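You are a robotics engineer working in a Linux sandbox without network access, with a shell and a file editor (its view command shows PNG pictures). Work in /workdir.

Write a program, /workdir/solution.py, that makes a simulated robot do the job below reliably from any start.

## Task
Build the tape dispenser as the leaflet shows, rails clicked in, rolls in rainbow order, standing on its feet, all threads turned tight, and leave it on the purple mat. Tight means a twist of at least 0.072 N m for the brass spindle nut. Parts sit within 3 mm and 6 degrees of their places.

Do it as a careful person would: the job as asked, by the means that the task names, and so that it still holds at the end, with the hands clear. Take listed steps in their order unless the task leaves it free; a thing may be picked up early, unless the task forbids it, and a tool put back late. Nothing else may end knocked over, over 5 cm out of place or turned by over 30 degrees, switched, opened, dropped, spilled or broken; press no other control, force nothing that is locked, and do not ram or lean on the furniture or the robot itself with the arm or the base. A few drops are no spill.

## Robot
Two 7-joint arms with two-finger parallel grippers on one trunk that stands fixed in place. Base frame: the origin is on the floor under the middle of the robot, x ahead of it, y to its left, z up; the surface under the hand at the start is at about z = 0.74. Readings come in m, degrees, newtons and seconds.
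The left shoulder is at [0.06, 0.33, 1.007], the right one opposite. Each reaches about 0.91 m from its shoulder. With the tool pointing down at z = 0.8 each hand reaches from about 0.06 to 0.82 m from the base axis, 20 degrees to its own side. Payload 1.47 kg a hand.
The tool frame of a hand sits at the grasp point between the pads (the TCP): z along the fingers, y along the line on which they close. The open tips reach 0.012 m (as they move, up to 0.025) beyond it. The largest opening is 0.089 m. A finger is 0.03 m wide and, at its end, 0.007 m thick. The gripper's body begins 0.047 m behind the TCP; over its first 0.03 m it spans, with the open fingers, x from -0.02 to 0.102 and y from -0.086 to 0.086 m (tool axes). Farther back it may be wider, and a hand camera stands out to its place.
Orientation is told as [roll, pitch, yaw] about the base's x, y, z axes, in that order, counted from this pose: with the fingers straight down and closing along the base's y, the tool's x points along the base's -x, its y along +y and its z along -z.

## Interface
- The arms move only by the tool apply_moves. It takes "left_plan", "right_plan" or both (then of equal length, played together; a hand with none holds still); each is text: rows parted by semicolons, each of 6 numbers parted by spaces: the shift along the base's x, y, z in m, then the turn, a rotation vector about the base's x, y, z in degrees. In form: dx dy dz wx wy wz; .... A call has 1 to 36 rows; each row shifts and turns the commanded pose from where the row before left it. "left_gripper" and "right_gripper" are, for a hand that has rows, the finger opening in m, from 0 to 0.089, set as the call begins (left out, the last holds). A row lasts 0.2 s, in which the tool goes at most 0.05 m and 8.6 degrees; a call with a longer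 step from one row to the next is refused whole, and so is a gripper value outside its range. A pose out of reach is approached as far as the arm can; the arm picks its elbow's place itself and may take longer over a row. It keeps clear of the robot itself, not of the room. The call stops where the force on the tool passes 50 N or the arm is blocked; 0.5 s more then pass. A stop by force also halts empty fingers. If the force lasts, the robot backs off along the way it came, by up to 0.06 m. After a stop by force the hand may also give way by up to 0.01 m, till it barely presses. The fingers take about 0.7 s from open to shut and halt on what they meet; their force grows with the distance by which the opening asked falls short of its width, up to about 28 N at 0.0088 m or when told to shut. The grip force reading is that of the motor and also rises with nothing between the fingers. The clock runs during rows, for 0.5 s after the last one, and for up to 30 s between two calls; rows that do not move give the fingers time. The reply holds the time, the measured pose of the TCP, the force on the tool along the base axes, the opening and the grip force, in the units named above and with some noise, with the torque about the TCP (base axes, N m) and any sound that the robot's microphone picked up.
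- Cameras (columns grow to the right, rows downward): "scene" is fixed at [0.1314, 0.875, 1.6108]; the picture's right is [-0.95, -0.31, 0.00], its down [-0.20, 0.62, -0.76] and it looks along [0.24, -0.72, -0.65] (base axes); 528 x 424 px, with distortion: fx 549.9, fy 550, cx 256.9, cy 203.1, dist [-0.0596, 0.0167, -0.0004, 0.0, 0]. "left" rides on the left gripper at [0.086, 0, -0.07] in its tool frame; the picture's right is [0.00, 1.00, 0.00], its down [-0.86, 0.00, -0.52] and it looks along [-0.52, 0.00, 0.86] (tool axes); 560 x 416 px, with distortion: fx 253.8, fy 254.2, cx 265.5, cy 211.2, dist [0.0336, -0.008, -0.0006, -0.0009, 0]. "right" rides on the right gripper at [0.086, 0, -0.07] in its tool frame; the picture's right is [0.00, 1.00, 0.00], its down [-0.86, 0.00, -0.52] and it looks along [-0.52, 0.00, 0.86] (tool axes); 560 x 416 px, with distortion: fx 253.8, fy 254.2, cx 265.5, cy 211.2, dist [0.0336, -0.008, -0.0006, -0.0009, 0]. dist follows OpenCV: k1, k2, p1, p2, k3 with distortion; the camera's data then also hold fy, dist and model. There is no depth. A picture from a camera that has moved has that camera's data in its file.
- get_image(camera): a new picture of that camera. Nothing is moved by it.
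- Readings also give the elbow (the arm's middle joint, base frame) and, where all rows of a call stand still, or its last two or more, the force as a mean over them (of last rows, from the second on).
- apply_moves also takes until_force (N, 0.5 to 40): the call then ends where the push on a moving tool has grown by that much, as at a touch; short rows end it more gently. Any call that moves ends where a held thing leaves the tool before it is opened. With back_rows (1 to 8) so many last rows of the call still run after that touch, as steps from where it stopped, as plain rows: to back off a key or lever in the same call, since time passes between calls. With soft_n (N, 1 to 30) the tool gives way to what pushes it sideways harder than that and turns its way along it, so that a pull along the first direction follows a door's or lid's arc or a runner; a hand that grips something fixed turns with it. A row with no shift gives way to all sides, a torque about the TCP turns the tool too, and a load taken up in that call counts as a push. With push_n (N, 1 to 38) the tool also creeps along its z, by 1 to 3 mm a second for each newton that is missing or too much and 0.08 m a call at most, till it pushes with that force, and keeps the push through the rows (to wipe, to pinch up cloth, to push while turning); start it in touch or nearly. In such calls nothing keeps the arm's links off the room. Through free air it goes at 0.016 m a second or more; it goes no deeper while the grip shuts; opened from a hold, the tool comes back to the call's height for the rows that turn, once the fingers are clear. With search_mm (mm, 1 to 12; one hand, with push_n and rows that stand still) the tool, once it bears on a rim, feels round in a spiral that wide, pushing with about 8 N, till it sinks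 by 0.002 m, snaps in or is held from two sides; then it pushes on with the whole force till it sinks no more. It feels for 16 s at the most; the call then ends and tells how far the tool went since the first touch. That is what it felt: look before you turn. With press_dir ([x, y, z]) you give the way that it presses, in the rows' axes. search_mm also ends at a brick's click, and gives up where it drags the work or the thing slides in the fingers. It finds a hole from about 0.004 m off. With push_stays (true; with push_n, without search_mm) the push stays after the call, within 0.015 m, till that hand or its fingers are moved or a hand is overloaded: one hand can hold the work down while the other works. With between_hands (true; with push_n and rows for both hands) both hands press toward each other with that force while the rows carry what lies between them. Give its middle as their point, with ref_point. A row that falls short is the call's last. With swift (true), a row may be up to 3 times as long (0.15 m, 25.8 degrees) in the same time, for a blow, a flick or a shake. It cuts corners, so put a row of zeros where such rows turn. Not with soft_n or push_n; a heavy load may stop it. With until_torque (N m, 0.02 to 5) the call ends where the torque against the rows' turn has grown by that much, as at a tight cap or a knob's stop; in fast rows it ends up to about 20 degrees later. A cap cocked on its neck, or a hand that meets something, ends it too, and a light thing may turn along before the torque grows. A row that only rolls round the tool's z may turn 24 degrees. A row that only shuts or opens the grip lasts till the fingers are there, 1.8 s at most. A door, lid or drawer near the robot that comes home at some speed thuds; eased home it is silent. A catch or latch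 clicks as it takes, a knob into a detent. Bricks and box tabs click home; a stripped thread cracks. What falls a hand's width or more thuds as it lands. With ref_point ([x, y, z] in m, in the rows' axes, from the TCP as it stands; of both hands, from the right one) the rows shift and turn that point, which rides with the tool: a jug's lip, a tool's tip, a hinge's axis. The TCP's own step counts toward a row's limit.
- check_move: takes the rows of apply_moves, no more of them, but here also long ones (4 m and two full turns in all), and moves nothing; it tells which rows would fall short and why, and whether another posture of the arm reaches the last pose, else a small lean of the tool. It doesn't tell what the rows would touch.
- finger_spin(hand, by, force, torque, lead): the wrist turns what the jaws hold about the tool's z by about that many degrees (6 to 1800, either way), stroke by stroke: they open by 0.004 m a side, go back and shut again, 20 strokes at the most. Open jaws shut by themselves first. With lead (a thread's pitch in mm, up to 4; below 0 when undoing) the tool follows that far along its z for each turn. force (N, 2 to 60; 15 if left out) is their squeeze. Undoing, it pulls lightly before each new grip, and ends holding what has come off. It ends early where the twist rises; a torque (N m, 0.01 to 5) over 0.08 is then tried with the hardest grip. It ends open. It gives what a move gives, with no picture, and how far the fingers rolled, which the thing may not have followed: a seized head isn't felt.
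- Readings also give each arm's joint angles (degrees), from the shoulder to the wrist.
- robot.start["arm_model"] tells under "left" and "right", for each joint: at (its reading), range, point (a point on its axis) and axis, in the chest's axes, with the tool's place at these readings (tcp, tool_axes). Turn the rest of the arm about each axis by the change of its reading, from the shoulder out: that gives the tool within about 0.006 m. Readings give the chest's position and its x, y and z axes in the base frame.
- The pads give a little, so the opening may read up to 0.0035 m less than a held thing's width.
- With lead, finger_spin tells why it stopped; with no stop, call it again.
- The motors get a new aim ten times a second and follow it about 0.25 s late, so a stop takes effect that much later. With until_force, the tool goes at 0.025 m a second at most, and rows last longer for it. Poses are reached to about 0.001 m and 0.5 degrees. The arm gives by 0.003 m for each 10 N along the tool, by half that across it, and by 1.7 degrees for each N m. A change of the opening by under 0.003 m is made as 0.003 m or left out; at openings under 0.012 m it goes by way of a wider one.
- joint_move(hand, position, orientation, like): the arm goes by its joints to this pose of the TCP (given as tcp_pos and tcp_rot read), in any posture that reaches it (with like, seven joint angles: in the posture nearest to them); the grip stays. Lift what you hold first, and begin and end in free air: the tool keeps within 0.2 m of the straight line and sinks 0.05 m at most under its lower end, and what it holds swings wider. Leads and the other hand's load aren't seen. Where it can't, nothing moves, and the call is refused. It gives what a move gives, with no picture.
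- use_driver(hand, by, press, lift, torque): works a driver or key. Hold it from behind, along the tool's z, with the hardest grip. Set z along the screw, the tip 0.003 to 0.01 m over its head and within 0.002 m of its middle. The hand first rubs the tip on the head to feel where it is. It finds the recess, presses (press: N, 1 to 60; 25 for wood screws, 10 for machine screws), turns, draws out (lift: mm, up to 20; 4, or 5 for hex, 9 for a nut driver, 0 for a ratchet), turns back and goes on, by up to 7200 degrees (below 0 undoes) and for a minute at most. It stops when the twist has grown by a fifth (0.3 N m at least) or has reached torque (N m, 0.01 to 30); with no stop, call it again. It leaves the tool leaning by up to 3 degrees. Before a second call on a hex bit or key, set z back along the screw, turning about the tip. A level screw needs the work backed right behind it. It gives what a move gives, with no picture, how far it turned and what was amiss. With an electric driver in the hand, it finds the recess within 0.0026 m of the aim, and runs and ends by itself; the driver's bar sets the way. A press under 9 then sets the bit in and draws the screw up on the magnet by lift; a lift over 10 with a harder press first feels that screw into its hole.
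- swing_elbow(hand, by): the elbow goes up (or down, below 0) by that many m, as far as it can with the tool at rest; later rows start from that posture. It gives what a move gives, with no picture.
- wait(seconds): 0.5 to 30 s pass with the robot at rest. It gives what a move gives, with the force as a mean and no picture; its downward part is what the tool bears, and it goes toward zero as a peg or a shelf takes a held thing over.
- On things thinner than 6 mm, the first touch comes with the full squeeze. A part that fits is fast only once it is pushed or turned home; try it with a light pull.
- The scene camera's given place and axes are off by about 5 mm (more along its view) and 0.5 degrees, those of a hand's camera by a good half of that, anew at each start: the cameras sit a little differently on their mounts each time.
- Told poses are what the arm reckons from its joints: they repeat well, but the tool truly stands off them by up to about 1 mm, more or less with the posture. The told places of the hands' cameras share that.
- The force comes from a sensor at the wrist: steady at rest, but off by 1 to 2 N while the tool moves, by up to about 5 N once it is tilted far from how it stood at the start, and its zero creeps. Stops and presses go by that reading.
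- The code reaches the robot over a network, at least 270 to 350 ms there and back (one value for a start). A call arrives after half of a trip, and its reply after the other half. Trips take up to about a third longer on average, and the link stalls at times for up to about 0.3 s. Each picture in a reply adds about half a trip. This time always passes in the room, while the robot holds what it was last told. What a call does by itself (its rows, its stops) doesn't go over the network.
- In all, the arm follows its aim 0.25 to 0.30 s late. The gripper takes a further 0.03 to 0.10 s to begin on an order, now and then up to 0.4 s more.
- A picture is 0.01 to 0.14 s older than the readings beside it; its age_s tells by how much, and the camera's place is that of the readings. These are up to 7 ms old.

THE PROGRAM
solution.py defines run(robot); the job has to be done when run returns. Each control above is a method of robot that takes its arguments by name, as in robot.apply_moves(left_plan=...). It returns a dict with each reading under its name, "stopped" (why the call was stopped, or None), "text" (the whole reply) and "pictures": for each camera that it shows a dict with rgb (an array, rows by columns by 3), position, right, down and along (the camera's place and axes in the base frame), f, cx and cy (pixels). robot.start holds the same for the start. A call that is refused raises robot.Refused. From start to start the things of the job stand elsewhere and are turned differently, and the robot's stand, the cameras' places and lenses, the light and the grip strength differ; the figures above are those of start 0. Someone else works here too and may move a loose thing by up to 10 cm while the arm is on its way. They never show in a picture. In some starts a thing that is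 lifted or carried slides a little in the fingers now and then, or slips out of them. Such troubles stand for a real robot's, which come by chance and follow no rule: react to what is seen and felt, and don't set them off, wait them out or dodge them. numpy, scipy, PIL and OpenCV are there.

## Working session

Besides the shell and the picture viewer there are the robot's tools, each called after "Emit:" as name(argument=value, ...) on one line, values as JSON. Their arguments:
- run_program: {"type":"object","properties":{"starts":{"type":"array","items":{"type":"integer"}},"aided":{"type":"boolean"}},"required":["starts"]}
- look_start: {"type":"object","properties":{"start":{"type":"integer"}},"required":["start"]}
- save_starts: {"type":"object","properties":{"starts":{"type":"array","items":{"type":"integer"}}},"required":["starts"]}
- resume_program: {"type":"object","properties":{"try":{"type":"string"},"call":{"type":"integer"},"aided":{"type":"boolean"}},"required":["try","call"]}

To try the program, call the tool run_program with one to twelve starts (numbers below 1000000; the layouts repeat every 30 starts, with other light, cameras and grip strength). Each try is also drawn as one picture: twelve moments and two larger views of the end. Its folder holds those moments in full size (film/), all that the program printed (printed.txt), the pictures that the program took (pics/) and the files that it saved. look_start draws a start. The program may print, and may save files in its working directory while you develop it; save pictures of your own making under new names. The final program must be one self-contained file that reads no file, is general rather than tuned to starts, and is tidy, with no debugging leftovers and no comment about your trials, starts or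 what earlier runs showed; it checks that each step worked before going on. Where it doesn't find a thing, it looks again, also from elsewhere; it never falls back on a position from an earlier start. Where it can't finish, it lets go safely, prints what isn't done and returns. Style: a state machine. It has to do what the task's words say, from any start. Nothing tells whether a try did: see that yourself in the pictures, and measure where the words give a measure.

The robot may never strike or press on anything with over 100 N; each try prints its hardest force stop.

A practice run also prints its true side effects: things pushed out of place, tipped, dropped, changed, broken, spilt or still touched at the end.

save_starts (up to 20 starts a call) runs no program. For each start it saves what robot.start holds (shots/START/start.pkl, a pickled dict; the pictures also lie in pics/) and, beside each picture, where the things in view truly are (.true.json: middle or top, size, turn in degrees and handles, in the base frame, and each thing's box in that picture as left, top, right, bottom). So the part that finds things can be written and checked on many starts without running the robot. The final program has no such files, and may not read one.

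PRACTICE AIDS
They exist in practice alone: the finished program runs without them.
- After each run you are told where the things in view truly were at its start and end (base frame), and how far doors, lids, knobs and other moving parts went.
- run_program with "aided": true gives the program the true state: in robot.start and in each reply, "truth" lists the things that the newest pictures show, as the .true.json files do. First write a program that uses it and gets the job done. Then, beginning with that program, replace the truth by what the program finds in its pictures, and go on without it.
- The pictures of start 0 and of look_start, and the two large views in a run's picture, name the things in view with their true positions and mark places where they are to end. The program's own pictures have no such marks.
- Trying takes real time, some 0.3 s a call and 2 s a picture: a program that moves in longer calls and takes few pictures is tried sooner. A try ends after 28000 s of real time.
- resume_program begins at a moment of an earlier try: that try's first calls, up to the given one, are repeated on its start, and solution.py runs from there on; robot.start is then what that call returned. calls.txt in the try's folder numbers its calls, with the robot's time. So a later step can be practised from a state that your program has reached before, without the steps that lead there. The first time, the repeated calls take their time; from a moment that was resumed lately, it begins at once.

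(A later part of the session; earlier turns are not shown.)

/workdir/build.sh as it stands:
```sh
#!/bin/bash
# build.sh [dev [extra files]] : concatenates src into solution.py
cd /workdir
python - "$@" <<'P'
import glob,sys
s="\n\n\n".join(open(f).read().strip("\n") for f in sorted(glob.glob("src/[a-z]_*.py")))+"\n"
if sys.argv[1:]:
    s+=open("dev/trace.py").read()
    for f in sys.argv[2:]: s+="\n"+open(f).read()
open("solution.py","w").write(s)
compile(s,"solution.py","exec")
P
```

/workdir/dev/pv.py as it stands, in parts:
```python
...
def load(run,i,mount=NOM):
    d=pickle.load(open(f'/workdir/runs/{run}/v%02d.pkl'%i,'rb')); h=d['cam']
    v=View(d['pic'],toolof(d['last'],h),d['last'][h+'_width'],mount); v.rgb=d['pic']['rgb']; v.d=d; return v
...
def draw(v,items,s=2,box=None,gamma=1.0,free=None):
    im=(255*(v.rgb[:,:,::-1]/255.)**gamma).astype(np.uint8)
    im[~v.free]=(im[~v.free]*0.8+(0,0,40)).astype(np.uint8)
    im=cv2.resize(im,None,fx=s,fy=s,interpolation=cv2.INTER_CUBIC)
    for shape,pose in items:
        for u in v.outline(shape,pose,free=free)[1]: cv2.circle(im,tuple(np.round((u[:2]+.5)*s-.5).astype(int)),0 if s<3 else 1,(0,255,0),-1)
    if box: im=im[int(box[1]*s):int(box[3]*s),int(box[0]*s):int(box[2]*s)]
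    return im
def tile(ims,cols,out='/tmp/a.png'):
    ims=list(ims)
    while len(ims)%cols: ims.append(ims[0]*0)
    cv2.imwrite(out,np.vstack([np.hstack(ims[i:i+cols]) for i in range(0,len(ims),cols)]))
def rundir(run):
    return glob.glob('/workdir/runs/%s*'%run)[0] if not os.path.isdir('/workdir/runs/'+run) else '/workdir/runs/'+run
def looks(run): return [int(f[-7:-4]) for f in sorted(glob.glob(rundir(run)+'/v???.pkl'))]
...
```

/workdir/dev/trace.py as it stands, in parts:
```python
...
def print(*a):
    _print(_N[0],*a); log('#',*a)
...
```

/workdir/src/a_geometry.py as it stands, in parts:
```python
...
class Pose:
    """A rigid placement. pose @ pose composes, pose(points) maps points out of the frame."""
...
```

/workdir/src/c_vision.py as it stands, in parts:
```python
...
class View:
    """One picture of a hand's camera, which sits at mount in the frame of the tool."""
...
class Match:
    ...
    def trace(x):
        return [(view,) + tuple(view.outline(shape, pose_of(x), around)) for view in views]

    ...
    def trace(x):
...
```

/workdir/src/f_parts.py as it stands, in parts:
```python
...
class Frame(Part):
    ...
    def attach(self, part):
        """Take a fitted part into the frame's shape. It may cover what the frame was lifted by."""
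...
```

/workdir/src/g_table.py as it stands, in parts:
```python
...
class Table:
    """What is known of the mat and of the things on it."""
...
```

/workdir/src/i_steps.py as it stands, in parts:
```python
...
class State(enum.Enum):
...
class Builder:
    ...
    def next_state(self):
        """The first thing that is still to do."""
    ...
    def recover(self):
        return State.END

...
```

```bash
cd /workdir && cat src/i_steps.py
```

```text
# -------------------------------------------------------------------- the state machine

LOOKOUTS = ((0.50, 0.12, 0), (0.50, -0.30, 0), (0.42, -0.52, 0), (0.42, 0.33, 0), (0.56, -0.08, 0), (0.36, -0.08, 0),
            (0.45, 0.20, 90), (0.45, -0.15, -90), (0.45, -0.45, -90))
NEAR_MISSES = [vec(0, 0, 0)] + [turn(EZ * angle) @ EX * 0.0015 for angle in (0, 180, 90, 270)]
NUT_TORQUE = 0.12
MAX_SETBACKS = 6


class State(enum.Enum):
    WAKE, SURVEY, MOVE_FRAME, FETCH, FIT, BRACE, TIGHTEN, TURN, STAND, INSPECT, RECOVER, GIVE_UP, END = range(13)


class Builder:
    """Each state is a method of the same name, which gives the next state or raises a Setback."""

    def __init__(self, robot):
        self.table = Table()
        self.hands = Hands(robot, self.table)
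        self.link, self.frame = self.hands.link, self.table.frame
        self.left, self.right = self.hands.arms
        self.tight = False

    def run(self, state=State.WAKE):
        setbacks = {}
        while state is not State.END:
            try:
                state = getattr(self, state.name.lower())()
            except Setback as setback:
                print(f"Setback: {setback}.")
                stage = (len(self.table.to_fit), self.tight)
                setbacks[stage] = setbacks.get(stage, 0) + 1
                state = State.RECOVER if setbacks[stage] < MAX_SETBACKS else State.GIVE_UP

    def next_state(self):
        """The first thing that is still to do."""
        table = self.table
        if not all(part.pose for part in [self.frame, table.block] + table.to_fit[:1]):
            return State.SURVEY
        if any(arm.load for arm in self.hands.arms):
            return State.MOVE_FRAME if self.right.load is self.frame else State.FIT
        if table.plate in table.to_fit:
            return State.FETCH if self.workable(self.frame.pose) else State.MOVE_FRAME
        if not self.tight:
            return State.BRACE if not self.left.bracing else State.FETCH if table.to_fit else State.TIGHTEN
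        if self.frame.pose.axis[2] < 0.5:
            return State.INSPECT
        return State.STAND if self.tippable(self.frame.pose) else State.TURN

    # Looking around

    def wake(self):
        for arm in self.hands.arms:
            arm.mount = calibrate([arm.view(self.link.robot.start["pictures"][arm.hand])])[0].pose
        for arm in self.hands.arms:
            arm.jump(arm.rest.raised(0.03))
            arm.go(arm.rest)
        return State.SURVEY

    def survey(self):
        table = self.table
        lost = [part for part in table.parts if part.pose is None and part.last_seen]
        for x, y, side in [(*part.last_seen.p[:2], 0) for part in lost[:1]] + list(LOOKOUTS):
            arms = [arm for arm in self.hands.arms if not arm.bracing]
            arm = min(arms, key=lambda arm: arm.distance(vec(x, y, 0)) + 0.2 * bool(arm.load))
            lookout = Pose((x, y, 1.02), tool_axes(side, 17))
            if arm.reaches(lookout):
                self.hands.travel(arm, lookout, None if arm.load else FULL_OPEN)
                view = self.hands.look(arm)
                table.note_mat(view)
                table.refresh(view, self.left.load, self.right.load)
                if all(part.pose for part in table.parts):
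                    break
        for part in [self.frame, table.block] + table.to_fit[:1]:
            if part.pose is None:
                raise Setback(f"the {part.name} is nowhere to be seen")
        return self.next_state()

    # Where the frame stands

    def brace_grasps(self, pose):
        """Grasps of one rail from outside, with the camera below, that leave room to turn the nut."""
        return [pinch(pose(hole + EZ * 0.077), pose.yaw + bearing(hole) + off, -60, 0.012, 0.004)
                for hole in RAIL_HOLES for off in (0, -15, 15)]

    def workable(self, pose):
        """Whether both hands can work at a frame that stands so."""
        return (all(0.28 < arm.distance(pose.p) < 0.655 for arm in self.hands.arms)
                and abs(wrap(pose.yaw - self.left.kinematics.heading(pose) - 140)) < 25)

    def spots(self, cost):
        """Places on the mat, the cheapest first. cost takes a place and the room around it."""
        obstacles = self.table.obstacles(self.frame)[:, :2]
        tree, rated = cKDTree(obstacles), []
        for x, y in np.mgrid[0.2:0.7:0.01, -0.35:0.35:0.01].reshape(2, -1).T:
            place = Pose((x, y, MAT_TOP))
            room = min(tree.query((x, y))[0], self.table.inside_mat(place.p))
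            if room > 0.06:
                rated.append((norm(place.p - self.frame.pose.p) + cost(place, room), x, y))
        return [Pose((x, y, MAT_TOP)) for _, x, y in sorted(rated)]

    def carry_frame(self, place):
        change = wrap(place.yaw - self.frame.pose.yaw)
        if not self.right.load:
            self.hands.take(self.right, self.frame, -change / 2)
        self.hands.put_down(self.right, place)

    def move_frame(self):
        def cost(place, room):
            distances = np.array([arm.distance(place.p) for arm in self.hands.arms])
            return 10 * np.maximum(np.abs(distances - 0.47) - 0.11, 0).sum() + 20 * max(0.11 - room, 0)

        for place in self.spots(cost):
            place = place.turned(EZ * (self.left.kinematics.heading(place) + 140))
            if self.workable(place):
                self.carry_frame(place)
                return self.next_state()
        raise Setback("there is no free place for the frame")

    # Fitting the parts

    def fetch(self):
        part = self.table.to_fit[0]
        arms = self.hands.arms if part in self.table.rolls else [self.right]
        arm = min(arms, key=lambda arm: max(arm.distance(part.pose.p), arm.distance(self.frame.pose.p))
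                  + 0.04 * (norm(arm.pose.p - arm.rest.p) < 0.02))
        if not arm.tuned:
            self.hands.tune_camera(arm)
        self.hands.take(arm, part, self.fitting_side(arm, part))
        return State.FIT

    def fitting_side(self, arm, part):
        """The side of its heading on which the arm best has its camera to fit a part."""
        pose, heading = self.frame.pose, arm.kinematics.heading(self.frame.pose)
        if part in self.table.rails:
            return wrap(pose.yaw + bearing(part.seat.p) - heading)
        return wrap(pose.yaw + 180 - heading, 360 if part is self.table.nut else 180)

    def fit(self):
        arm = self.left if self.left.load else self.right
        part = arm.load
        over = self.present(arm, part)
        if part in self.table.rails:
            self.fit_rail(arm, part, over)
        elif part in self.table.rolls:
            self.fit_roll(arm, part, over)
        elif part is self.table.plate:
            self.fit_plate(arm, part, over)
        else:
            self.fit_nut(arm, part, over)
        print(f"The {part.name} is on.")
        return self.next_state()

    def present(self, arm, part):
        """Carry the load over its seat and measure it and the frame. Gives the tool's pose by the part's height."""
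        def over(height, spin):
            return self.frame.pose @ Pose((*part.seat.p[:2], height), turn(EZ * spin)) @ arm.grip.inverse()

        side, heading = self.fitting_side(arm, part), arm.kinematics.heading(self.frame.pose)
        poses = [over(max(part.seat.p[2], min(part.entry, 0.08)), spin) for spin in part.spins]
        costs = [abs(wrap(side_of(pose.R) - heading) - side) for pose in poses]
        index = self.hands.easiest(arm, poses, costs, fingers(part.width + 0.008)[0], self.hands.obstacles(arm))
        if index is None:
            raise Setback(f"there is no way to bring the {part.name} to its seat")
        for _ in range(3):
            planned, hover = self.frame.pose, over(part.entry + 0.016, part.spins[index])
            self.hands.travel(arm, hover.shifted(-part.standoff * turn(EZ * side_of(hover.R)) @ EX))
            view = arm.look()
            self.hands.gauge(arm, view)
            self.table.follow(self.hands.unblocked(arm, view), self.frame)
            if norm(self.frame.pose.p - planned.p) < 0.008:
                arm.go(over(part.entry + 0.008, part.spins[index]), step=0.02, still=0)
                return functools.partial(over, spin=part.spins[index])
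        raise Setback("the frame does not keep still")

    def insert(self, arm, over, start, goal, within, force, step):
        """Feel the load down from one height toward another until it gets below a third."""
        for offset in NEAR_MISSES:
            arm.aim(over(start).shifted(offset), arm.grip.p)
            arm.feel(over(goal).shifted(offset), force, step)
            if arm.held.p[2] - MAT_TOP < within:
                return
            arm.go(over(start).shifted(offset), step=0.005, still=0)
        raise Setback(f"the {arm.load.name} does not go on")

    def press(self, arm, travel):
        """Press down step by step until something snaps. The fingers may sink by so much at most."""
        touch, self.link.sounds = arm.target, ""
        for depth in np.arange(0.006, 0.03, 0.002):
            arm.go(touch.raised(-depth), step=0.002)
            sunk = touch.p[2] - arm.pose.p[2]
            if "snap" in self.link.sounds or sunk > travel or arm.reading("wrist_force")[2] > 38:
                break
        arm.go(touch.raised(-sunk), step=0.004, still=0)
        return "snap" in self.link.sounds

    def fit_rail(self, arm, rail, over):
        self.insert(arm, over, rail.entry + 0.003, RAIL_SEAT - 0.001, 0.009, 4, 0.0015)
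        snapped = self.press(arm, 0.004)
        self.hands.let_go(arm, 0.02)
        if not snapped:
            arm.go(Pose((*arm.target.p[:2], MAT_TOP + SPINDLE_SHOULDER + 0.003 + tip_reach(0.008)), arm.target.R))
            arm.set_jaws(0.0)
            snapped = self.press(arm, 0.007)
            arm.set_jaws(0.02)
        if not snapped:
            raise Setback(f"the {rail.name} does not click in")
        self.table.attach(rail)

    def fit_roll(self, arm, roll, over):
        deepest = SPINDLE_TOP - 0.043 - (over(0).p[2] - MAT_TOP)
        self.insert(arm, over, SPINDLE_TOP - 0.015, max(roll.seat.p[2] + 0.001, deepest), 0.112, 5, 0.004)
        self.hands.let_go(arm, roll.width + 0.008)
        self.confirm(arm, roll)

    def fit_plate(self, arm, plate, over):
        self.insert(arm, over, SPINDLE_TOP - 0.006, SPINDLE_SHOULDER - 0.003, 0.123, 5, 0.0015)
        self.hands.let_go(arm, plate.width + plate.play)
        self.confirm(arm, plate)

    def confirm(self, arm, part):
        """Rise and see that the part has stayed on its seat."""
        arm.go(arm.target.raised(EMPTY_HEIGHT + 0.04 - arm.target.p[2]), still=2)
        view, seat = self.hands.look(arm), self.frame.pose @ part.seat
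        if likeness(view.without(placed(self.frame.firm[-9:], self.frame.pose)), part.shape, seat, part.colour, roam=6)[0] < -1:
            part.lose(seat)
            raise Setback(f"the {part.name} is not on its seat")
        self.table.attach(part)
        self.table.follow(view, self.frame)

    # The nut

    def brace(self):
        """Hold the frame by a rail, so that it does not turn with the nut."""
        arm, poses = self.left, self.brace_grasps(self.frame.pose)
        index = self.hands.easiest(arm, poses, [0, 1, 1] * 2, gripper(0.028), self.hands.obstacles(arm))
        if index is None:
            raise Setback("there is no way to hold the frame")
        self.hands.travel(arm, poses[index].backed(0.07), 0.028)
        self.table.follow(self.hands.look(arm), self.frame)
        self.hands.close_on(arm, self.brace_grasps(self.frame.pose)[index], 0.012, "rail")
        arm.bracing = True
        return self.next_state()

    def fit_nut(self, arm, nut, over):
        self.insert(arm, over, SPINDLE_TOP + 0.003, SPINDLE_TOP - 0.007, SPINDLE_TOP - 0.0015, 3, 0.001)
        self.start_nut(arm, nut)

    def start_nut(self, arm, nut):
        axis = arm.held.p
        side = wrap(side_of(arm.target.R) - arm.kinematics.heading(arm.target))
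        for angle, sink in ((135 - side, 0.001), (-270, 0.001)):
            arm.play([arm.target.turned(EZ * angle * t, axis).raised(-sink * t)
                      for t in np.linspace(0, 1, 2 + int(abs(angle) / 8))[1:]])
        if not arm.feel(arm.target.raised(0.006), 4, step=0.001):
            raise Setback("the nut has not caught the thread")
        self.hands.let_go(arm, 0.032)
        self.table.attach(nut)

    def stroke(self, arm):
        """Turn the open hand back, and take the nut anew."""
        heading = arm.kinematics.heading(self.frame.pose)
        top = self.frame.pose(self.table.nut.seat.p + EZ * (0.003 + tip_reach(self.table.nut.width)))
        side = heading + wrap(side_of(arm.target.R) - heading)
        arm.go(Pose(top, tool_axes(side)), opening=0.032, still=3)
        arm.roll(side - heading - 135, 23.5)
        arm.set_jaws(0.0)
        if abs(arm.width - self.table.nut.width) > 0.003:
            raise Setback("the nut is not between the fingers")

    def tighten(self):
        raise Setback("todo")

    # Onto its feet

    def tip_grasp(self, pose):
        """The grasp of both rails from the side that ends on top."""
        return pinch(pose((0, RAIL_HOLES[0][1], 0.068)), pose.yaw - 90, 80, RAILS_WIDTH, 0.0086)

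    def tipping(self, pose):
        """The frame's poses as it is turned onto its feet on the spot, just above the mat."""
        middle, poses = pose((0, 0, 0.07)), []
        for angle in np.linspace(0, 90, 19):
            tipped = pose.turned(pose.R[:, 0] * angle, middle)
            poses.append(tipped.raised(MAT_TOP + 0.005 - lowest(self.frame.firm, tipped)))
        return poses

    def tippable(self, pose):
        grasp, path, obstacles = self.tip_grasp(pose), self.tipping(pose), self.table.obstacles(self.frame)
        tools = [grasp.backed(0.08), grasp] + [step @ pose.inverse() @ grasp for step in path[6::6]]
        return (abs(wrap(pose.yaw - self.left.kinematics.heading(pose) - 20)) < 15
                and min(self.table.inside_mat(point) for point in path[-1](self.frame.points[::10])) > 0.02
                and clearance(self.frame.firm, path[-1], obstacles) > 0.02
                and min(clearance(gripper(FULL_OPEN), tool, obstacles) for tool in tools) > 0.015
                and self.left.reaches(*tools))

    def turn(self):
        def cost(place, room):
            return 10 * abs(self.left.distance(place.p) - 0.55) + 20 * max(0.125 - room, 0)

        for place in self.spots(cost)[:150]:
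            place = place.turned(EZ * (self.left.kinematics.heading(place) + 20))
            if self.right.distance(place.p) < 0.63 and self.tippable(place):
                self.carry_frame(place)
                return self.next_state()
        raise Setback("there is no free place to turn the dispenser onto its feet")

    def stand(self):
        arm, frame = self.left, self.frame
        self.hands.travel(arm, self.tip_grasp(frame.pose).backed(0.08), FULL_OPEN)
        self.table.follow(self.hands.look(arm), frame)
        self.hands.close_on(arm, self.tip_grasp(frame.pose), RAILS_WIDTH, "rails")
        arm.load, arm.grip, frame.width = frame, arm.pose.inverse() @ frame.pose, RAILS_WIDTH
        path = [step @ arm.grip.inverse() for step in self.tipping(frame.pose)]
        if arm.go(*path, step=0.02):
            raise Setback("the dispenser met something as it was turned")
        arm.feel(path[-1].raised(-0.009), 4, step=0.0015)
        self.hands.let_go(arm, FULL_OPEN)
        frame.pose = self.tipping(frame.pose)[-1] if False else frame.pose
        arm.go(arm.target.backed(0.08), step=0.02)
        return State.INSPECT

    def inspect(self):
        self.hands.look(self.left)
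        for arm in self.hands.arms:
            self.hands.park(arm)
        return State.END

    def recover(self):
        return State.END

    def give_up(self):
        return State.END


def run(robot):
    Builder(robot).run()
```

```bash
cd /workdir && cat dev/trace.py dev/mkstate.py dev/e8.py dev/pv.py dev/dv.py; ls runs runs/013_start0 | head -80
```

```text
# ---- dev trace
import pickle as _pk, traceback as _tb, time as _time
np.set_printoptions(precision=4, suppress=True, linewidth=200)
_log=open('trace.txt','w'); _N=[0]; _print=print; _B=[]
def log(*a): _print(*a,file=_log,flush=True)
def print(*a):
    _print(_N[0],*a); log('#',*a)
_call=Link.call
def _c(self,control,**kw):
    _N[0]+=1
    try: r=_call(self,control,**kw)
    except Setback as e:
        log(_N[0],'REFUSED',e); raise
    L=self.readings
    h=kw.get('hand') or ('left' if 'left_plan' in kw else 'right')
    opts={k:v for k,v in kw.items() if not k.endswith('_plan') and k not in('position','orientation','like','hand')}
    n=kw.get(h+'_plan','').count(';')+1
    extra=[l[:400] for l in L['text'].split('\n') if not l.startswith(('left_','right_','chest','time',"left joints","right joints","stopped in row"))]
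    log(_N[0],'t%.0f'%L['time'],control[:5],h[0],n,opts,L[h+'_tcp_pos'],L[h+'_tcp_rot'],'F',L[h+'_wrist_force'],'T',L[h+'_torque'],'w',L[h+'_width'],L[h+'_grip_force'],'q',np.round(L[h+'_joint angles']).astype(int).tolist(),(r or '')[:400],extra or '')
    return r
Link.call=_c
_P=lambda p: None if p is None else (p.p,p.R)
def _state(b):
    t=b.table
    return dict(parts={p.name:_P(p.pose) for p in t.parts},seen={p.name:_P(p.last_seen) for p in t.parts},fitted=[p.name for p in t.frame.fitted],racked=[p.name for p in t.racked],mat=t.mat,tight=b.tight,
        arms={a.hand:dict(mount=_P(a.mount),tuned=a.tuned,load=a.load and a.load.name,grip=_P(a.grip),bracing=a.bracing,target=_P(a.target)) for a in b.hands.arms})
_TN={'first rail':'tape rail','second rail':'tape rail','nut':'brass spindle nut','frame':'dispenser frame','end plate':'end plate'}
_T=[None]
def _cmp(part,pose):
    T=_T[0]
    if not T or pose is None: return ''
    name=_TN.get(part.name,part.name.replace(' roll',' washi roll'))
    pts=part.points if part.name!='frame' else cloud(FRAME[:1]+FRAME[-1:])
    c=pose(pts.min(0)/2+pts.max(0)/2)
    ts=[t for t in T if t['name']==name and 'centre' in t]
    if not ts: return '(unseen)'
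    t=min(ts,key=lambda t:norm(t['centre']-c))
    return 'err %s yaw %s/%.1f tilt %s/%.1f z %s'%(np.round((t['centre']-c)*1000,1),t['yaw']+90,pose.yaw,t['tilt'],angle_between(pose.axis,EZ),t['foot_top_z'])
_look=Arm.look
def _l(self):
    _N[0]+=1
    r=self.link.robot.get_image(camera=self.hand); pic=r['pictures'][self.hand]
    v=self.view(pic); T=r.get('truth'); _T[0]=T['things'] if isinstance(T,dict) else T
    _pk.dump(dict(pic={k:x for k,x in pic.items() if k!='rgb'},hand=self.hand,tool=_P(v.tool),width=v.opening,truth=_T[0],readings={k:x for k,x in self.link.readings.items() if k not in('pictures','truth')},state=_state(_B[0])),open('v%03d.pkl'%_N[0],'wb'))
    log(_N[0],'LOOK',self.hand,self.load and self.load.name,_cmp(self.load,self.held) if self.load else '')
    return v
Arm.look=_l
_init=Builder.__init__
def _i(self,robot):
    _B.append(self); _init(self,robot)
    _pk.dump({k:x for k,x in robot.start.items() if k!='pictures'},open('start.pkl','wb'))
Builder.__init__=_i
def _wrap_state(name):
    f=getattr(Builder,name)
    def g(self):
        log('==',name.upper(),'after call',_N[0],'t%.0f'%self.link.readings['time'],'cpu %.0f'%_time.process_time())
        _pk.dump(dict(state=_state(self),next=name),open('s%03d.pkl'%_N[0],'wb'))
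        return f(self)
    setattr(Builder,name,g)
for _s in State:
    if hasattr(Builder,_s.name.lower()): _wrap_state(_s.name.lower())
_fit=fit; _M=[None]
def fit(*a,**k):
    _M[0]=_fit(*a,**k); return _M[0]
_measure=Table.measure
def _m(self,views,part):
    b=part.pose; ok=_measure(self,views,part); m=_M[0]
    log('   measure',part.name,ok,'%.2f %d'%(m.support,m.count),'moved',np.round((m.pose.p-b.p)*1000,1),'%.1f'%wrap(m.pose.yaw-b.yaw),_cmp(part,m.pose)); return ok
Table.measure=_m
_spot=Table.spot
def _sp(self,view,part):
    ok=_spot(self,view,part)
    if ok or part.last_seen: log('   spot',part.name,ok,part.pose and part.pose.p,_cmp(part,part.pose) if ok else '')
    return ok
Table.spot=_sp
_lose=Part.lose
def _lo(self,near=None):
    log('   LOSE',self.name); _lose(self,near)
Part.lose=_lo
_gauge=Hands.gauge
def _g(self,arm,view):
    b=arm.grip; part=arm.load
    try: _gauge(self,arm,view)
    finally:
        m=_M[0]; g=arm.grip
        log('   gauge',part.name,'%.2f %d'%(m.support,m.count),np.round((g(part.pivot)-b(part.pivot))*1000,1),np.round(rotvec_of(g.R@b.R.T),1),_cmp(part,arm.held))
Hands.gauge=_g
_cal=calibrate
def calibrate(*a):
    m,p=_cal(*a); e=CAMERA_MOUNT.inverse()@m.pose
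    log('   calibrate %.2f %d'%(m.support,m.count),np.round(e.p*1000,1),np.round(rotvec_of(e.R),2)); return m,p
# mkstate.py RUN N : writes dev/_state.py with restore(robot) for resume_program at call N (a state boundary sNNN.pkl)
import pickle,glob,sys,os,numpy as np
run,n=sys.argv[1],int(sys.argv[2]); R=glob.glob('/workdir/runs/%s*'%run)[0]
f=R+'/s%03d.pkl'%n
if not os.path.exists(f): f=R+'/v%03d.pkl'%n
d=pickle.load(open(f,'rb'))
def plain(x):
    if isinstance(x,dict): return {k:plain(v) for k,v in x.items()}
    if isinstance(x,(tuple,list)): return [plain(v) for v in x]
    if isinstance(x,np.ndarray): return np.round(x.astype(float),8).tolist()
    if isinstance(x,np.generic): return x.item()
    return x
model=pickle.load(open(R+'/start.pkl','rb'))['arm_model']
open('/workdir/dev/_state.py','w').write('''
_ST=%r
_MODEL=%r
def restore(robot):
    robot.start['arm_model']=_MODEL
    _N[0]=%d
    b=Builder(robot); t=b.table; t.mat=np.array(_ST['mat'],np.float32); b.tight=_ST['tight']
    P=lambda x: x and Pose(*x)
    names={p.name:p for p in t.parts}
    for k in _ST['fitted']: t.attach(names[k])
    for p in t.parts: p.pose=P(_ST['parts'][p.name]); p.last_seen=P(_ST['seen'][p.name])
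    t.racked={p:o for p,o in t.racked.items() if p.name in _ST['racked']}
    for a in b.hands.arms:
        s=_ST['arms'][a.hand]
        a.mount,a.tuned,a.load,a.grip,a.bracing,a.target=P(s['mount']),s['tuned'],s['load'] and names[s['load']],P(s['grip']),s['bracing'],P(s['target'])
    return b
def run(robot):
    restore(robot).run(State[%r])
'''%(plain(d['state']),plain(model),n,d.get('next','recover').upper()))
print(d.get('next'))
def tighten(self):
    arm=self.right
    log('== TIGHTEN after',_N[0]); _pk.dump(dict(state=_state(self),next='tighten'),open('s%03d.pkl'%_N[0],'wb'))
    for k in range(11):
        self.stroke(arm)
        stopped=arm.roll(270,15 if k<5 else 6,until_torque=0.06)
        print('stroke',k,wrap(side_of(arm.pose.R)-arm.kinematics.heading(arm.pose)),arm.reading('torque'),arm.reading('wrist_force'),self.left.reading('wrist_force'),self.left.reading('torque'),stopped)
        if stopped: break
    for j in range(20):
        arm.play([arm.target@Pose(R=turn(EZ*1.0))]*4)
        print('  step',wrap(side_of(arm.pose.R)-arm.kinematics.heading(arm.pose)),arm.reading('torque'),arm.reading('wrist_force'),self.left.reading('wrist_force'),self.left.reading('torque'),self.link.sounds)
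        if arm.reading('torque')[2]>0.13: break
    _pk.dump(dict(state=_state(self),next='tighten'),open('s%03d.pkl'%_N[0],'wb'))
    arm.set_jaws(0.032); self.tight=True
    arm.go(arm.target.raised(0.035))
    self.left.set_jaws(0.028); self.left.go(self.left.target.backed(0.07),step=0.02); self.left.bracing=False
    return self.next_state()
Builder.tighten=tighten
import pickle,glob,json,os,sys,time
for _f in sorted(glob.glob('/workdir/src/[a-z]_*.py')): exec(compile(open(_f).read(),_f,'exec'))
np.set_printoptions(precision=4,suppress=True,linewidth=170)
NOM=Pose((0.086,0,-0.07),Rotation.from_matrix(np.array([[0,1,0],[-0.8563,0,-0.5165],[-0.5165,0,0.8563]]).T).as_matrix())
def toolof(L,h): return Pose(L[h+'_tcp_pos'],Rotation.from_euler('xyz',L[h+'_tcp_rot'],degrees=True).as_matrix()@TOOL_DOWN)
def load(run,i,mount=NOM):
    d=pickle.load(open(f'/workdir/runs/{run}/v%02d.pkl'%i,'rb')); h=d['cam']
    v=View(d['pic'],toolof(d['last'],h),d['last'][h+'_width'],mount); v.rgb=d['pic']['rgb']; v.d=d; return v
def startview(s,h):
    d=pickle.load(open(f'/workdir/shots/{s}/start.pkl','rb'))
    v=View(d['pictures'][h],toolof(d,h),d[h+'_width'],NOM); v.rgb=d['pictures'][h]['rgb']; return v
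def mstr(m):
    e=NOM.inverse()@m; return '%s %s'%(np.round(e.p*1000,2),np.round(rotvec_of(e.R),2))
def draw(v,items,s=2,box=None,gamma=1.0,free=None):
    im=(255*(v.rgb[:,:,::-1]/255.)**gamma).astype(np.uint8)
    im[~v.free]=(im[~v.free]*0.8+(0,0,40)).astype(np.uint8)
    im=cv2.resize(im,None,fx=s,fy=s,interpolation=cv2.INTER_CUBIC)
    for shape,pose in items:
        for u in v.outline(shape,pose,free=free)[1]: cv2.circle(im,tuple(np.round((u[:2]+.5)*s-.5).astype(int)),0 if s<3 else 1,(0,255,0),-1)
    if box: im=im[int(box[1]*s):int(box[3]*s),int(box[0]*s):int(box[2]*s)]
    return im
def tile(ims,cols,out='/tmp/a.png'):
    ims=list(ims)
    while len(ims)%cols: ims.append(ims[0]*0)
    cv2.imwrite(out,np.vstack([np.hstack(ims[i:i+cols]) for i in range(0,len(ims),cols)]))
def rundir(run):
    return glob.glob('/workdir/runs/%s*'%run)[0] if not os.path.isdir('/workdir/runs/'+run) else '/workdir/runs/'+run
def looks(run): return [int(f[-7:-4]) for f in sorted(glob.glob(rundir(run)+'/v???.pkl'))]
_T=[]
def shot(run,n):
    R=rundir(run); d=pickle.load(open(R+'/v%03d.pkl'%n,'rb'))
    pngs=sorted((f for f in glob.glob(R+'/pics/*.png') if not os.path.basename(f).startswith('000_')),key=lambda f:int(os.path.basename(f).split('_')[0]))
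    rgb=cv2.imread(pngs[looks(run).index(n)])[:,:,::-1].copy()
    v=View(dict(d['pic'],rgb=rgb),Pose(*d['tool']),d['width'],Pose(*d['mount'])); v.rgb=rgb; v.d=d
    if not _T: _T.append(Table())
    v.parts={p.name:p for p in _T[0].parts}
    v.poses={k:Pose(*x) for k,x in d['parts'].items()}
    v.load=d['load'] and v.parts[d['load']]; v.grip=d['load'] and Pose(*d['grip'])
    v.around=sum((placed(v.parts[k].shape,v.poses[k]) for k in d['fitted']),[])
    return v
def dots(v,outs,s=2,box=None,gamma=1.0):
    im=draw(v,[],s,None,gamma)
    for o in outs:
        if len(o[0]):
            dist,st=v.edges(o[1],o[2],o[3],1.5)
            for u,dd,ss in zip(o[1],dist,st): cv2.circle(im,tuple(np.round((u[:2]+.5)*s-.5).astype(int)),1,(0,255,0) if abs(dd)<.8 and ss>.008 else (0,0,255),-1)
    if box: im=im[int(box[1]*s):int(box[3]*s),int(box[0]*s):int(box[2]*s)]
    return im
import sys,pickle,glob,json
exec(open('/workdir/dev/kin.py').read()); exec(open('/workdir/dev/cam.py').read())
np.set_printoptions(precision=4,suppress=True,linewidth=160)
def load(run,i):
    d=pickle.load(open(f'/workdir/runs/{run}/v%02d.pkl'%i,'rb')); v=View(d['pic']); v.last=d['last']; v.cam=d['cam']; v.d=d; return v
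def rect(v,c,z,half=0.06,res=0.0002):
    g=np.arange(-half,half,res); X,Y=np.meshgrid(g,g)
    P=np.stack([c[0]-Y,c[1]-X,np.full_like(X,z)],-1)
    uv=v.project(P).astype(np.float32)
    im=cv2.remap(v.rgb,uv[...,0],uv[...,1],cv2.INTER_CUBIC)[:,:,::-1].copy()
    n=len(g)
    for k in np.arange(-half,half+1e-6,0.01):
        j=int(round((k+half)/res))
        for l in np.arange(-half,half+1e-6,0.01):
            cv2.circle(im,(j,int(round((l+half)/res))),2 if abs(k)+abs(l)>1e-6 else 4,(0,255,0),-1)
    return im
def sheet(run,idx,cols=3,s=1.0,out='/tmp/a.png',crop=None):
    ims=[load(run,i).rgb[:,:,::-1] for i in idx]
    if crop: ims=[i[crop[1]:crop[3],crop[0]:crop[2]] for i in ims]
    ims=[cv2.putText(cv2.resize(i,None,fx=s,fy=s,interpolation=cv2.INTER_CUBIC),str(k),(4,16),0,0.6,(0,255,0),2) for i,k in zip(ims,idx)]
    while len(ims)%cols: ims.append(ims[0]*0)
    cv2.imwrite(out,np.vstack([np.hstack(ims[i:i+cols]) for i in range(0,len(ims),cols)]))
runs:
003_start0
004_start0
005_start0
006_start0
007_start0
008_start0
009_start0
010_start0
011_start0
012_start0
013_start0

runs/013_start0:
calls.txt
film
film.png
pics
printed.txt
s000.pkl
s004.pkl
s017.pkl
s028.pkl
s038.pkl
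s056.pkl
s062.pkl
s074.pkl
s082.pkl
s092.pkl
s096.pkl
solution.py
start.pkl
trace.txt
v006.pkl
v009.pkl
v011.pkl
v014.pkl
v017.pkl
v019.pkl
v025.pkl
v030.pkl
v032.pkl
v034.pkl
v040.pkl
v058.pkl
v064.pkl
v076.pkl
v078.pkl
v084.pkl
v092.pkl
v094.pkl
v096.pkl
```

```bash
cd /workdir && cat > dev/tr.sh <<'E'
#!/bin/bash
# tr.sh RUN [width] : trace without the plain moves
grep -E '^(#|==|   )|LOOK|stopped|heard|REFUSED' /workdir/runs/$1*/trace.txt | sed -E 's/ q \[[^]]*\]//; s/stopped in row ([0-9]+) \((left|right) hand\): the force on the tool changed by as much as was asked.*/STOP-F \1/' | cut -c1-${2:-210}
E
python - <<'E'
s=open('/workdir/dev/pv.py').read()
a=s.index('_T=[]'); b=s.index('def dots')
s=s[:a]+'''def table_of(st):
    t=Table(); t.mat=np.array(st['mat'],np.float32); P=lambda x: x and Pose(*x)
    names={p.name:p for p in t.parts}
    for k in st['fitted']: t.attach(names[k])
    for p in t.parts: p.pose=P(st['parts'][p.name]); p.last_seen=P(st['seen'][p.name])
    t.racked={p:o for p,o in t.racked.items() if p.name in st['racked']}
    t.names=names
    return t
def shot(run,n):
    R=rundir(run); d=pickle.load(open(R+'/v%03d.pkl'%n,'rb'))
    pngs=sorted((f for f in glob.glob(R+'/pics/*.png') if not os.path.basename(f).startswith('000_')),key=lambda f:int(os.path.basename(f).split('_')[0]))
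    pngs=pngs[-len(looks(run)):]
    rgb=cv2.imread(pngs[looks(run).index(n)])[:,:,::-1].copy()
    a=d['state']['arms'][d['hand']]
    v=View(dict(d['pic'],rgb=rgb),Pose(*d['tool']),d['width'],Pose(*a['mount'])); v.rgb=rgb; v.d=d
    v.table=table_of(d['state']); v.load=a['load'] and v.table.names[a['load']]; v.grip=a['load'] and Pose(*a['grip'])
    return v
'''+s[b:]
open('/workdir/dev/pv.py','w').write(s)
E
dev/tr.sh 013 | head -120; ls runs/013_start0/pics | head -50
```

```text
== WAKE after call 0 t0 cpu 0
   calibrate 0.99 241 [ 1.1  2.1 -5.1] [-0.11  0.1   0.05]
   calibrate 0.98 236 [ 1.4 -0.4 -7.4] [-0.    0.05 -0.03]
== SURVEY after call 4 t10 cpu 1
6 LOOK left None 
   spot frame True [ 0.433  -0.1744  0.752 ] err [-1.1 -1.6 -0.5] yaw 2.0/2.6 tilt 0/0.0 z [0.752, 0.893]
   spot orange roll True [0.4675 0.1016 0.752 ] err [-2.5 -0.6 -0.5] yaw 182.0/0.2 tilt 0/0.0 z [0.752, 0.767]
   spot yellow roll True [0.383  0.0984 0.752 ] err [-3.  -0.4 -0.5] yaw 182.0/0.3 tilt 0/0.0 z [0.752, 0.767]
   spot green roll True [ 0.4732 -0.038   0.752 ] err [-2.2 -1.  -0.5] yaw 182.0/4.0 tilt 0/0.0 z [0.752, 0.767]
   spot teal roll True [0.4703 0.0318 0.752 ] err [-2.3 -0.8 -0.5] yaw 182.0/-1.5 tilt 0/0.0 z [0.752, 0.767]
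   spot blue roll True [0.3802 0.1684 0.752 ] err [-3.2 -1.4 -0.5] yaw 182.0/2.2 tilt 0/0.0 z [0.752, 0.767]
   spot purple roll True [0.4649 0.1714 0.752 ] err [-2.9 -0.4 -0.5] yaw 182.0/1.9 tilt 0/0.0 z [0.752, 0.767]
9 LOOK right None 
   spot rail block True [ 0.5128 -0.4212  0.752 ] (unseen)
   spot red roll True [ 0.3871 -0.041   0.752 ] err [-1.1 -1.  -0.5] yaw 182.0/-1.8 tilt 0/0.0 z [0.752, 0.767]
   spot end plate True [ 0.3906 -0.3562  0.752 ] err [-1.7 -0.8  0. ] yaw 2.0/2.1 tilt 0/0.0 z [0.752, 0.764]
   spot black roll True [0.3843 0.0288 0.752 ] err [-1.3 -0.8 -0.5] yaw 182.0/2.0 tilt 0/0.0 z [0.752, 0.767]
11 LOOK right None 
14 LOOK left None 
17 LOOK right None 
   spot nut True [ 0.4054 -0.475   0.752 ] err [-1.5 -2.   0. ] yaw 182.0/0.7 tilt 0/0.0 z [0.752, 0.766]
== MOVE_FRAME after call 17 t36 cpu 2
19 LOOK right None 
   measure frame True 0.94 210 moved [-0.8 -0.9  0. ] -0.2 err [-0.3 -0.8 -0.5] yaw 2.0/2.4 tilt 0/0.0 z [0.752, 0.893]
25 LOOK right frame err [-0.4 -1.1  0.6] yaw 82.0/82.5 tilt 1/0.0 z [0.77, 0.912]
   gauge frame 0.87 248 [-0.8  0.  -0.6] [-0.5  0.2  0.3] err [-0.3 -0.3 -0. ] yaw 82.0/82.2 tilt 1/0.6 z [0.77, 0.912]
27 t55 apply r 7 {'until_force': 4} [0.3816, -0.1683, 0.8663] [-0.4, -0.4, -112.1] F [-0.3, -0.4, 0.1] T [0.05, -0.01, 0.01] w 0.0228 28.2 STOP-F 7
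== FETCH after call 28 t57 cpu 2
30 LOOK right None 
   measure frame True 0.94 216 moved [ 0.6 -1.   0. ] -0.1 err [-0.7  0.1 -0.5] yaw 83.0/82.6 tilt 0/0.0 z [0.752, 0.893]
32 LOOK right None 
   measure frame True 0.95 181 moved [-1.6  1.2  0. ] 0.2 err [ 0.9 -1.  -0.5] yaw 83.0/82.8 tilt 0/0.0 z [0.752, 0.893]
   calibrate 0.93 875 [ 0.8 -0.9 -7.1] [-0.25  0.28 -0.06]
34 LOOK right None 
   measure rail block True 1.00 117 moved [-1.2 -1.2  0. ] -0.0 (unseen)
== FIT after call 38 t81 cpu 3
40 LOOK right first rail err [ 0.6 -0.3 -0.2] yaw 233.0/52.6 tilt 0/0.1 z [0.78, 0.906]
   gauge first rail 0.98 87 [-0.2 -0.   0. ] [-0.2 -0.4 -0. ] err [ 0.7  0.2 -0.2] yaw 233.0/52.6 tilt 0/0.4 z [0.78, 0.906]
   measure frame True 0.99 143 moved [-0.1 -0.1  0. ] 0.1 err [ 0.2 -0.4 -0.3] yaw 83.0/82.8 tilt 0/0.0 z [0.752, 0.893]
44 t92 apply r 8 {'until_force': 4} [0.4006, -0.139, 0.8729] [-0.3, 0.6, -126.9] F [-0.3, -0.3, -0.4] T [0.01, -0.03, 0.0] w 0.012 27.9 STOP-F 7
47 t96 apply r 8 {'until_force': 4} [0.4012, -0.1385, 0.8733] [-0.3, 0.6, -126.9] F [-0.3, 0.0, -0.1] T [-0.07, 0.01, 0.0] w 0.012 28.4 STOP-F 6
51 t102 apply r 8 {'until_force': 4} [0.3989, -0.1392, 0.8687] [-0.3, 0.6, -126.9] F [0.0, 0.1, 0.2] T [-0.02, 0.0, 0.0] w 0.012 28.0 STOP-F 8
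54 t106 apply r 2 {} [0.4013, -0.1379, 0.8676] [-0.2, 1.1, -126.8] F [-2.9, -1.4, 16.7] T [0.1, 0.13, 0.01] w 0.012 28.0  ['heard: snap']
# The first rail is on.
== FETCH after call 56 t110 cpu 3
58 LOOK right None 
   measure rail block True 0.99 135 moved [-0.1 -0.2  0. ] 0.2 (unseen)
== FIT after call 62 t125 cpu 3
64 LOOK right second rail err [0.6 0.4 0.1] yaw -77.0/102.8 tilt 0/0.1 z [0.78, 0.906]
   gauge second rail 0.97 88 [0.1 0.  0. ] [ 0.1 -0.2  0. ] err [0.6 0.4 0.1] yaw -77.0/102.8 tilt 0/0.1 z [0.78, 0.906]
   measure frame True 1.00 125 moved [-1.8  0.2  0. ] 0.7 err [ 1.1 -0.6 -0.3] yaw 83.0/83.5 tilt 0/0.0 z [0.752, 0.893]
68 t136 apply r 8 {'until_force': 4} [0.39, -0.2056, 0.8683] [0.1, 0.2, 103.7] F [-0.1, 0.2, 0.1] T [-0.04, -0.04, 0.0] w 0.012 27.8 STOP-F 8
72 t141 apply r 2 {} [0.3924, -0.2049, 0.8665] [0.1, 0.2, 103.6] F [-4.7, -2.4, 20.6] T [-0.12, 0.35, 0.01] w 0.012 27.9  ['heard: snap']
# The second rail is on.
== FETCH after call 74 t145 cpu 3
76 LOOK right None 
   measure red roll True 0.85 105 moved [-1.2 -1.3  0. ] -1.5 err [ 0.1  0.4 -0.5] yaw 182.0/-3.3 tilt 0/0.0 z [0.752, 0.767]
78 LOOK right None 
   measure red roll True 0.82 169 moved [-0.2  0.   0. ] -0.4 err [ 0.2  0.3 -0.5] yaw 182.0/-3.7 tilt 0/0.0 z [0.752, 0.767]
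== FIT after call 82 t160 cpu 4
84 LOOK right red roll err [ 0.4 -0.3 -0.5] yaw 158.0/-26.3 tilt 0/0.3 z [0.909, 0.924]
   gauge red roll 0.87 154 [ 0.2  0.  -0.3] [0.  0.2 0. ] err [ 0.4 -0.5 -0.8] yaw 158.0/-26.3 tilt 0/0.2 z [0.909, 0.924]
   measure frame True 0.90 262 moved [-0.6 -0.6  0. ] -0.1 err [-0.3  0.  -0.3] yaw 83.0/83.4 tilt 0/0.0 z [0.752, 0.893]
92 LOOK right None 
   measure frame True 0.91 279 moved [0.3 0.4 0. ] -0.1 err [-0.7 -0.4 -0.3] yaw 83.0/83.3 tilt 0/0.0 z [0.752, 0.893]
# The red roll is on.
== FETCH after call 92 t177 cpu 4
94 LOOK right None 
   measure orange roll True 0.79 106 moved [-2. -0.  0.] -0.9 err [-0.5 -0.6 -0.5] yaw 182.0/-0.7 tilt 0/0.0 z [0.752, 0.767]
96 LOOK right None 
   measure orange roll False 0.16 173 moved [0.7 4.6 0. ] 1.5 err [ 53.8 -30.2  -0.5] yaw 183.0/0.8 tilt 0/0.0 z [0.752, 0.767]
   LOSE orange roll
# Setback: the orange roll is not where it was.
== RECOVER after call 96 t184 cpu 4
000_left.json
000_left.png
000_right.json
000_right.png
000_scene.json
000_scene.png
007_left.json
007_left.png
012_right.json
012_right.png
014_right.json
014_right.png
018_left.json
018_left.png
022_right.json
022_right.png
025_right.json
025_right.png
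032_right.json
032_right.png
040_right.json
040_right.png
043_right.json
043_right.png
046_right.json
046_right.png
054_right.json
054_right.png
077_right.json
077_right.png
084_right.json
084_right.png
099_right.json
099_right.png
101_right.json
101_right.png
108_right.json
108_right.png
117_right.json
117_right.png
120_right.json
120_right.png
122_right.json
122_right.png
```

```bash
cd /workdir && cat > /tmp/t.py <<'E'
exec(open('/workdir/dev/pv.py').read())
tile([draw(shot('013',n),[],1) for n in (6,9,11,14,17,96)],3)
E
python /tmp/t.py
```

```text
(no output)
```

View /tmp/a.png

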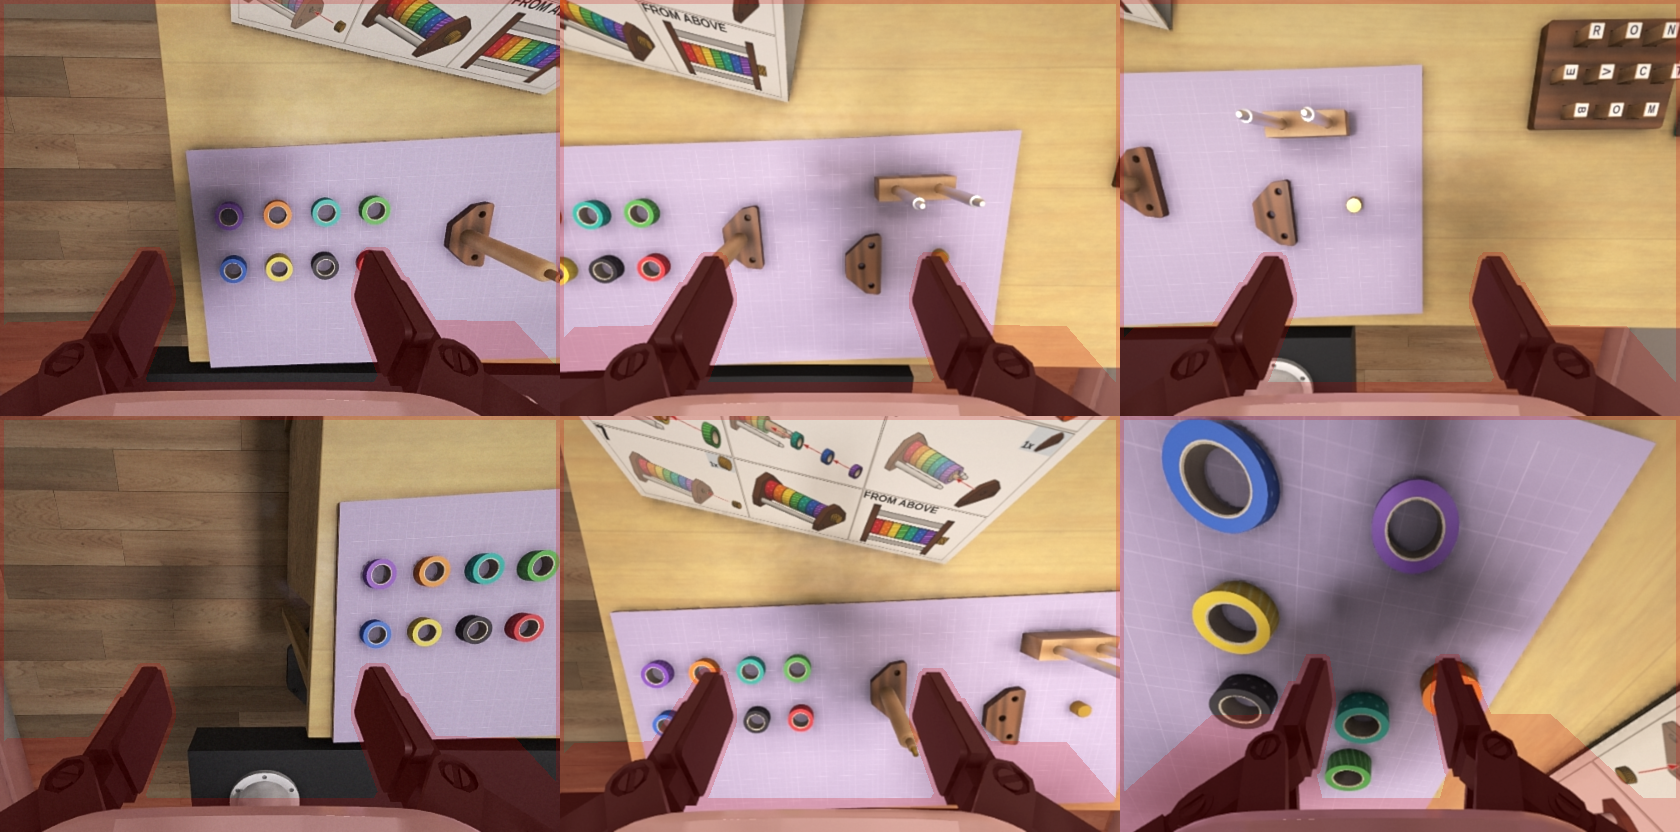

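```bash
cd /workdir && python - <<'E'
s=open('src/i_steps.py').read()
s=s.replace('''    def recover(self):
        return State.END
''','''    def recover(self):
        for arm in self.hands.arms:
            arm.target = arm.pose
        return self.next_state()
''')
s=s.replace("MAX_SETBACKS = 6","MAX_SETBACKS = 2")
open('src/i_steps.py','w').write(s)
E
python dev/mkstate.py 013 96 && ./build.sh dev dev/_state.py dev/e8.py
cat > /tmp/t.py <<'E'
exec(open('/workdir/dev/pv.py').read())
v=shot('013',11)
for u in [(233,205),(230,208),(236,202),(226,208)]:
    print(v.rgb[u[1],u[0]],v.hue[u[1],u[0]],v.saturation[u[1],u[0]],v.value[u[1],u[0]])
print(v.rgb[250,200])
E
python /tmp/t.py
```

```text
recover
[254 254 207] 60.083427 0.12847856 0.941234
[255 254 200] 59.440853 0.15408386 0.94226074
[255 255 212] 60.517548 0.11599298 0.94357693
[189 168 161] 345.39197 0.10078644 0.7366096
[208 186 211]
```

Emit:
resume_program(try="013_start0", call=96, aided=true)

```text
start 0: the program ran to its end; ended at 511 s after 169 calls; force stops 0; side effects: washi rail0 is still touched; picture: runs/014_start0/film.png
truly, at the start (base frame, m): purple mat top [0.386, -0.177, 0.752], turned -88.0 degrees; dispenser frame middle [0.432, -0.179, 0.822], turned -88.0 degrees; red washi roll middle [0.386, -0.042, 0.759], turned 92.0 degrees; orange washi roll middle [0.465, 0.101, 0.759], turned 92.0 degrees; yellow washi roll middle [0.38, 0.098, 0.759], turned 92.0 degrees; green washi roll middle [0.471, -0.039, 0.759], turned 92.0 degrees; teal washi roll middle [0.468, 0.031, 0.759], turned 92.0 degrees; blue washi roll middle [0.377, 0.167, 0.759], turned 92.0 degrees; purple washi roll middle [0.462, 0.171, 0.759], turned 92.0 degrees; end plate middle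 [0.389, -0.36, 0.758], turned -88.0 degrees; tape rail middle [0.511, -0.395, 0.819], turned 92.0 degrees; tape rail middle [0.513, -0.45, 0.819], turned 92.0 degrees; brass spindle nut middle [0.404, -0.477, 0.759], turned 92.0 degrees; black washi roll middle [0.383, 0.028, 0.759], turned 92.0 degrees; purple project board middle [0.386, -0.177, 0.764], turned -88.0 degrees; dispenser leaflet middle [0.761, -0.065, 0.873], turned -102.0 degrees
truly, at the end (base frame, m): purple mat top [0.387, -0.177, 0.752], turned -88.0 degrees; dispenser frame middle [0.41, -0.172, 0.825], turned 36.0 degrees; red washi roll middle [0.407, -0.177, 0.774], turned 107.0 degrees; orange washi roll middle [0.407, -0.176, 0.789], turned 132.0 degrees; yellow washi roll middle [0.408, -0.174, 0.804], turned 103.0 degrees; green washi roll middle [0.409, -0.175, 0.819], turned 128.0 degrees; teal washi roll middle [0.409, -0.174, 0.834], turned 112.0 degrees; blue washi roll middle [0.41, -0.173, 0.849], turned 136.0 degrees; purple washi roll middle [0.41, -0.171, 0.863], turned 91.0 degrees; end plate middle [0.413, -0.169, 0.88], turned 37.0 degrees; tape rail middle [0.401, -0.138, 0.82], turned 175.0 degrees; tape rail middle [0.439, -0.192, 0.821], turned -124.0 degrees; brass spindle nut middle [0.411, -0.17, 0.899], turned 61.0 degrees; purple project board middle [0.387, -0.177, 0.764], turned -88.0 degrees; black washi roll middle [0.383, 0.028, 0.759], turned 92.0 degrees; dispenser leaflet middle [0.761, -0.065, 0.873], turned -102.0 degrees
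120 The orange roll is on.
138 The yellow roll is on.
155 The green roll is on.
171 The teal roll is on.
180 Setback: the blue roll slipped out of the fingers.
205 The blue roll is on.
223 The purple roll is on.
241 The end plate is on.
262 Setback: the nut slipped out of the fingers.
265 Setback: the right hand did not get through.
```

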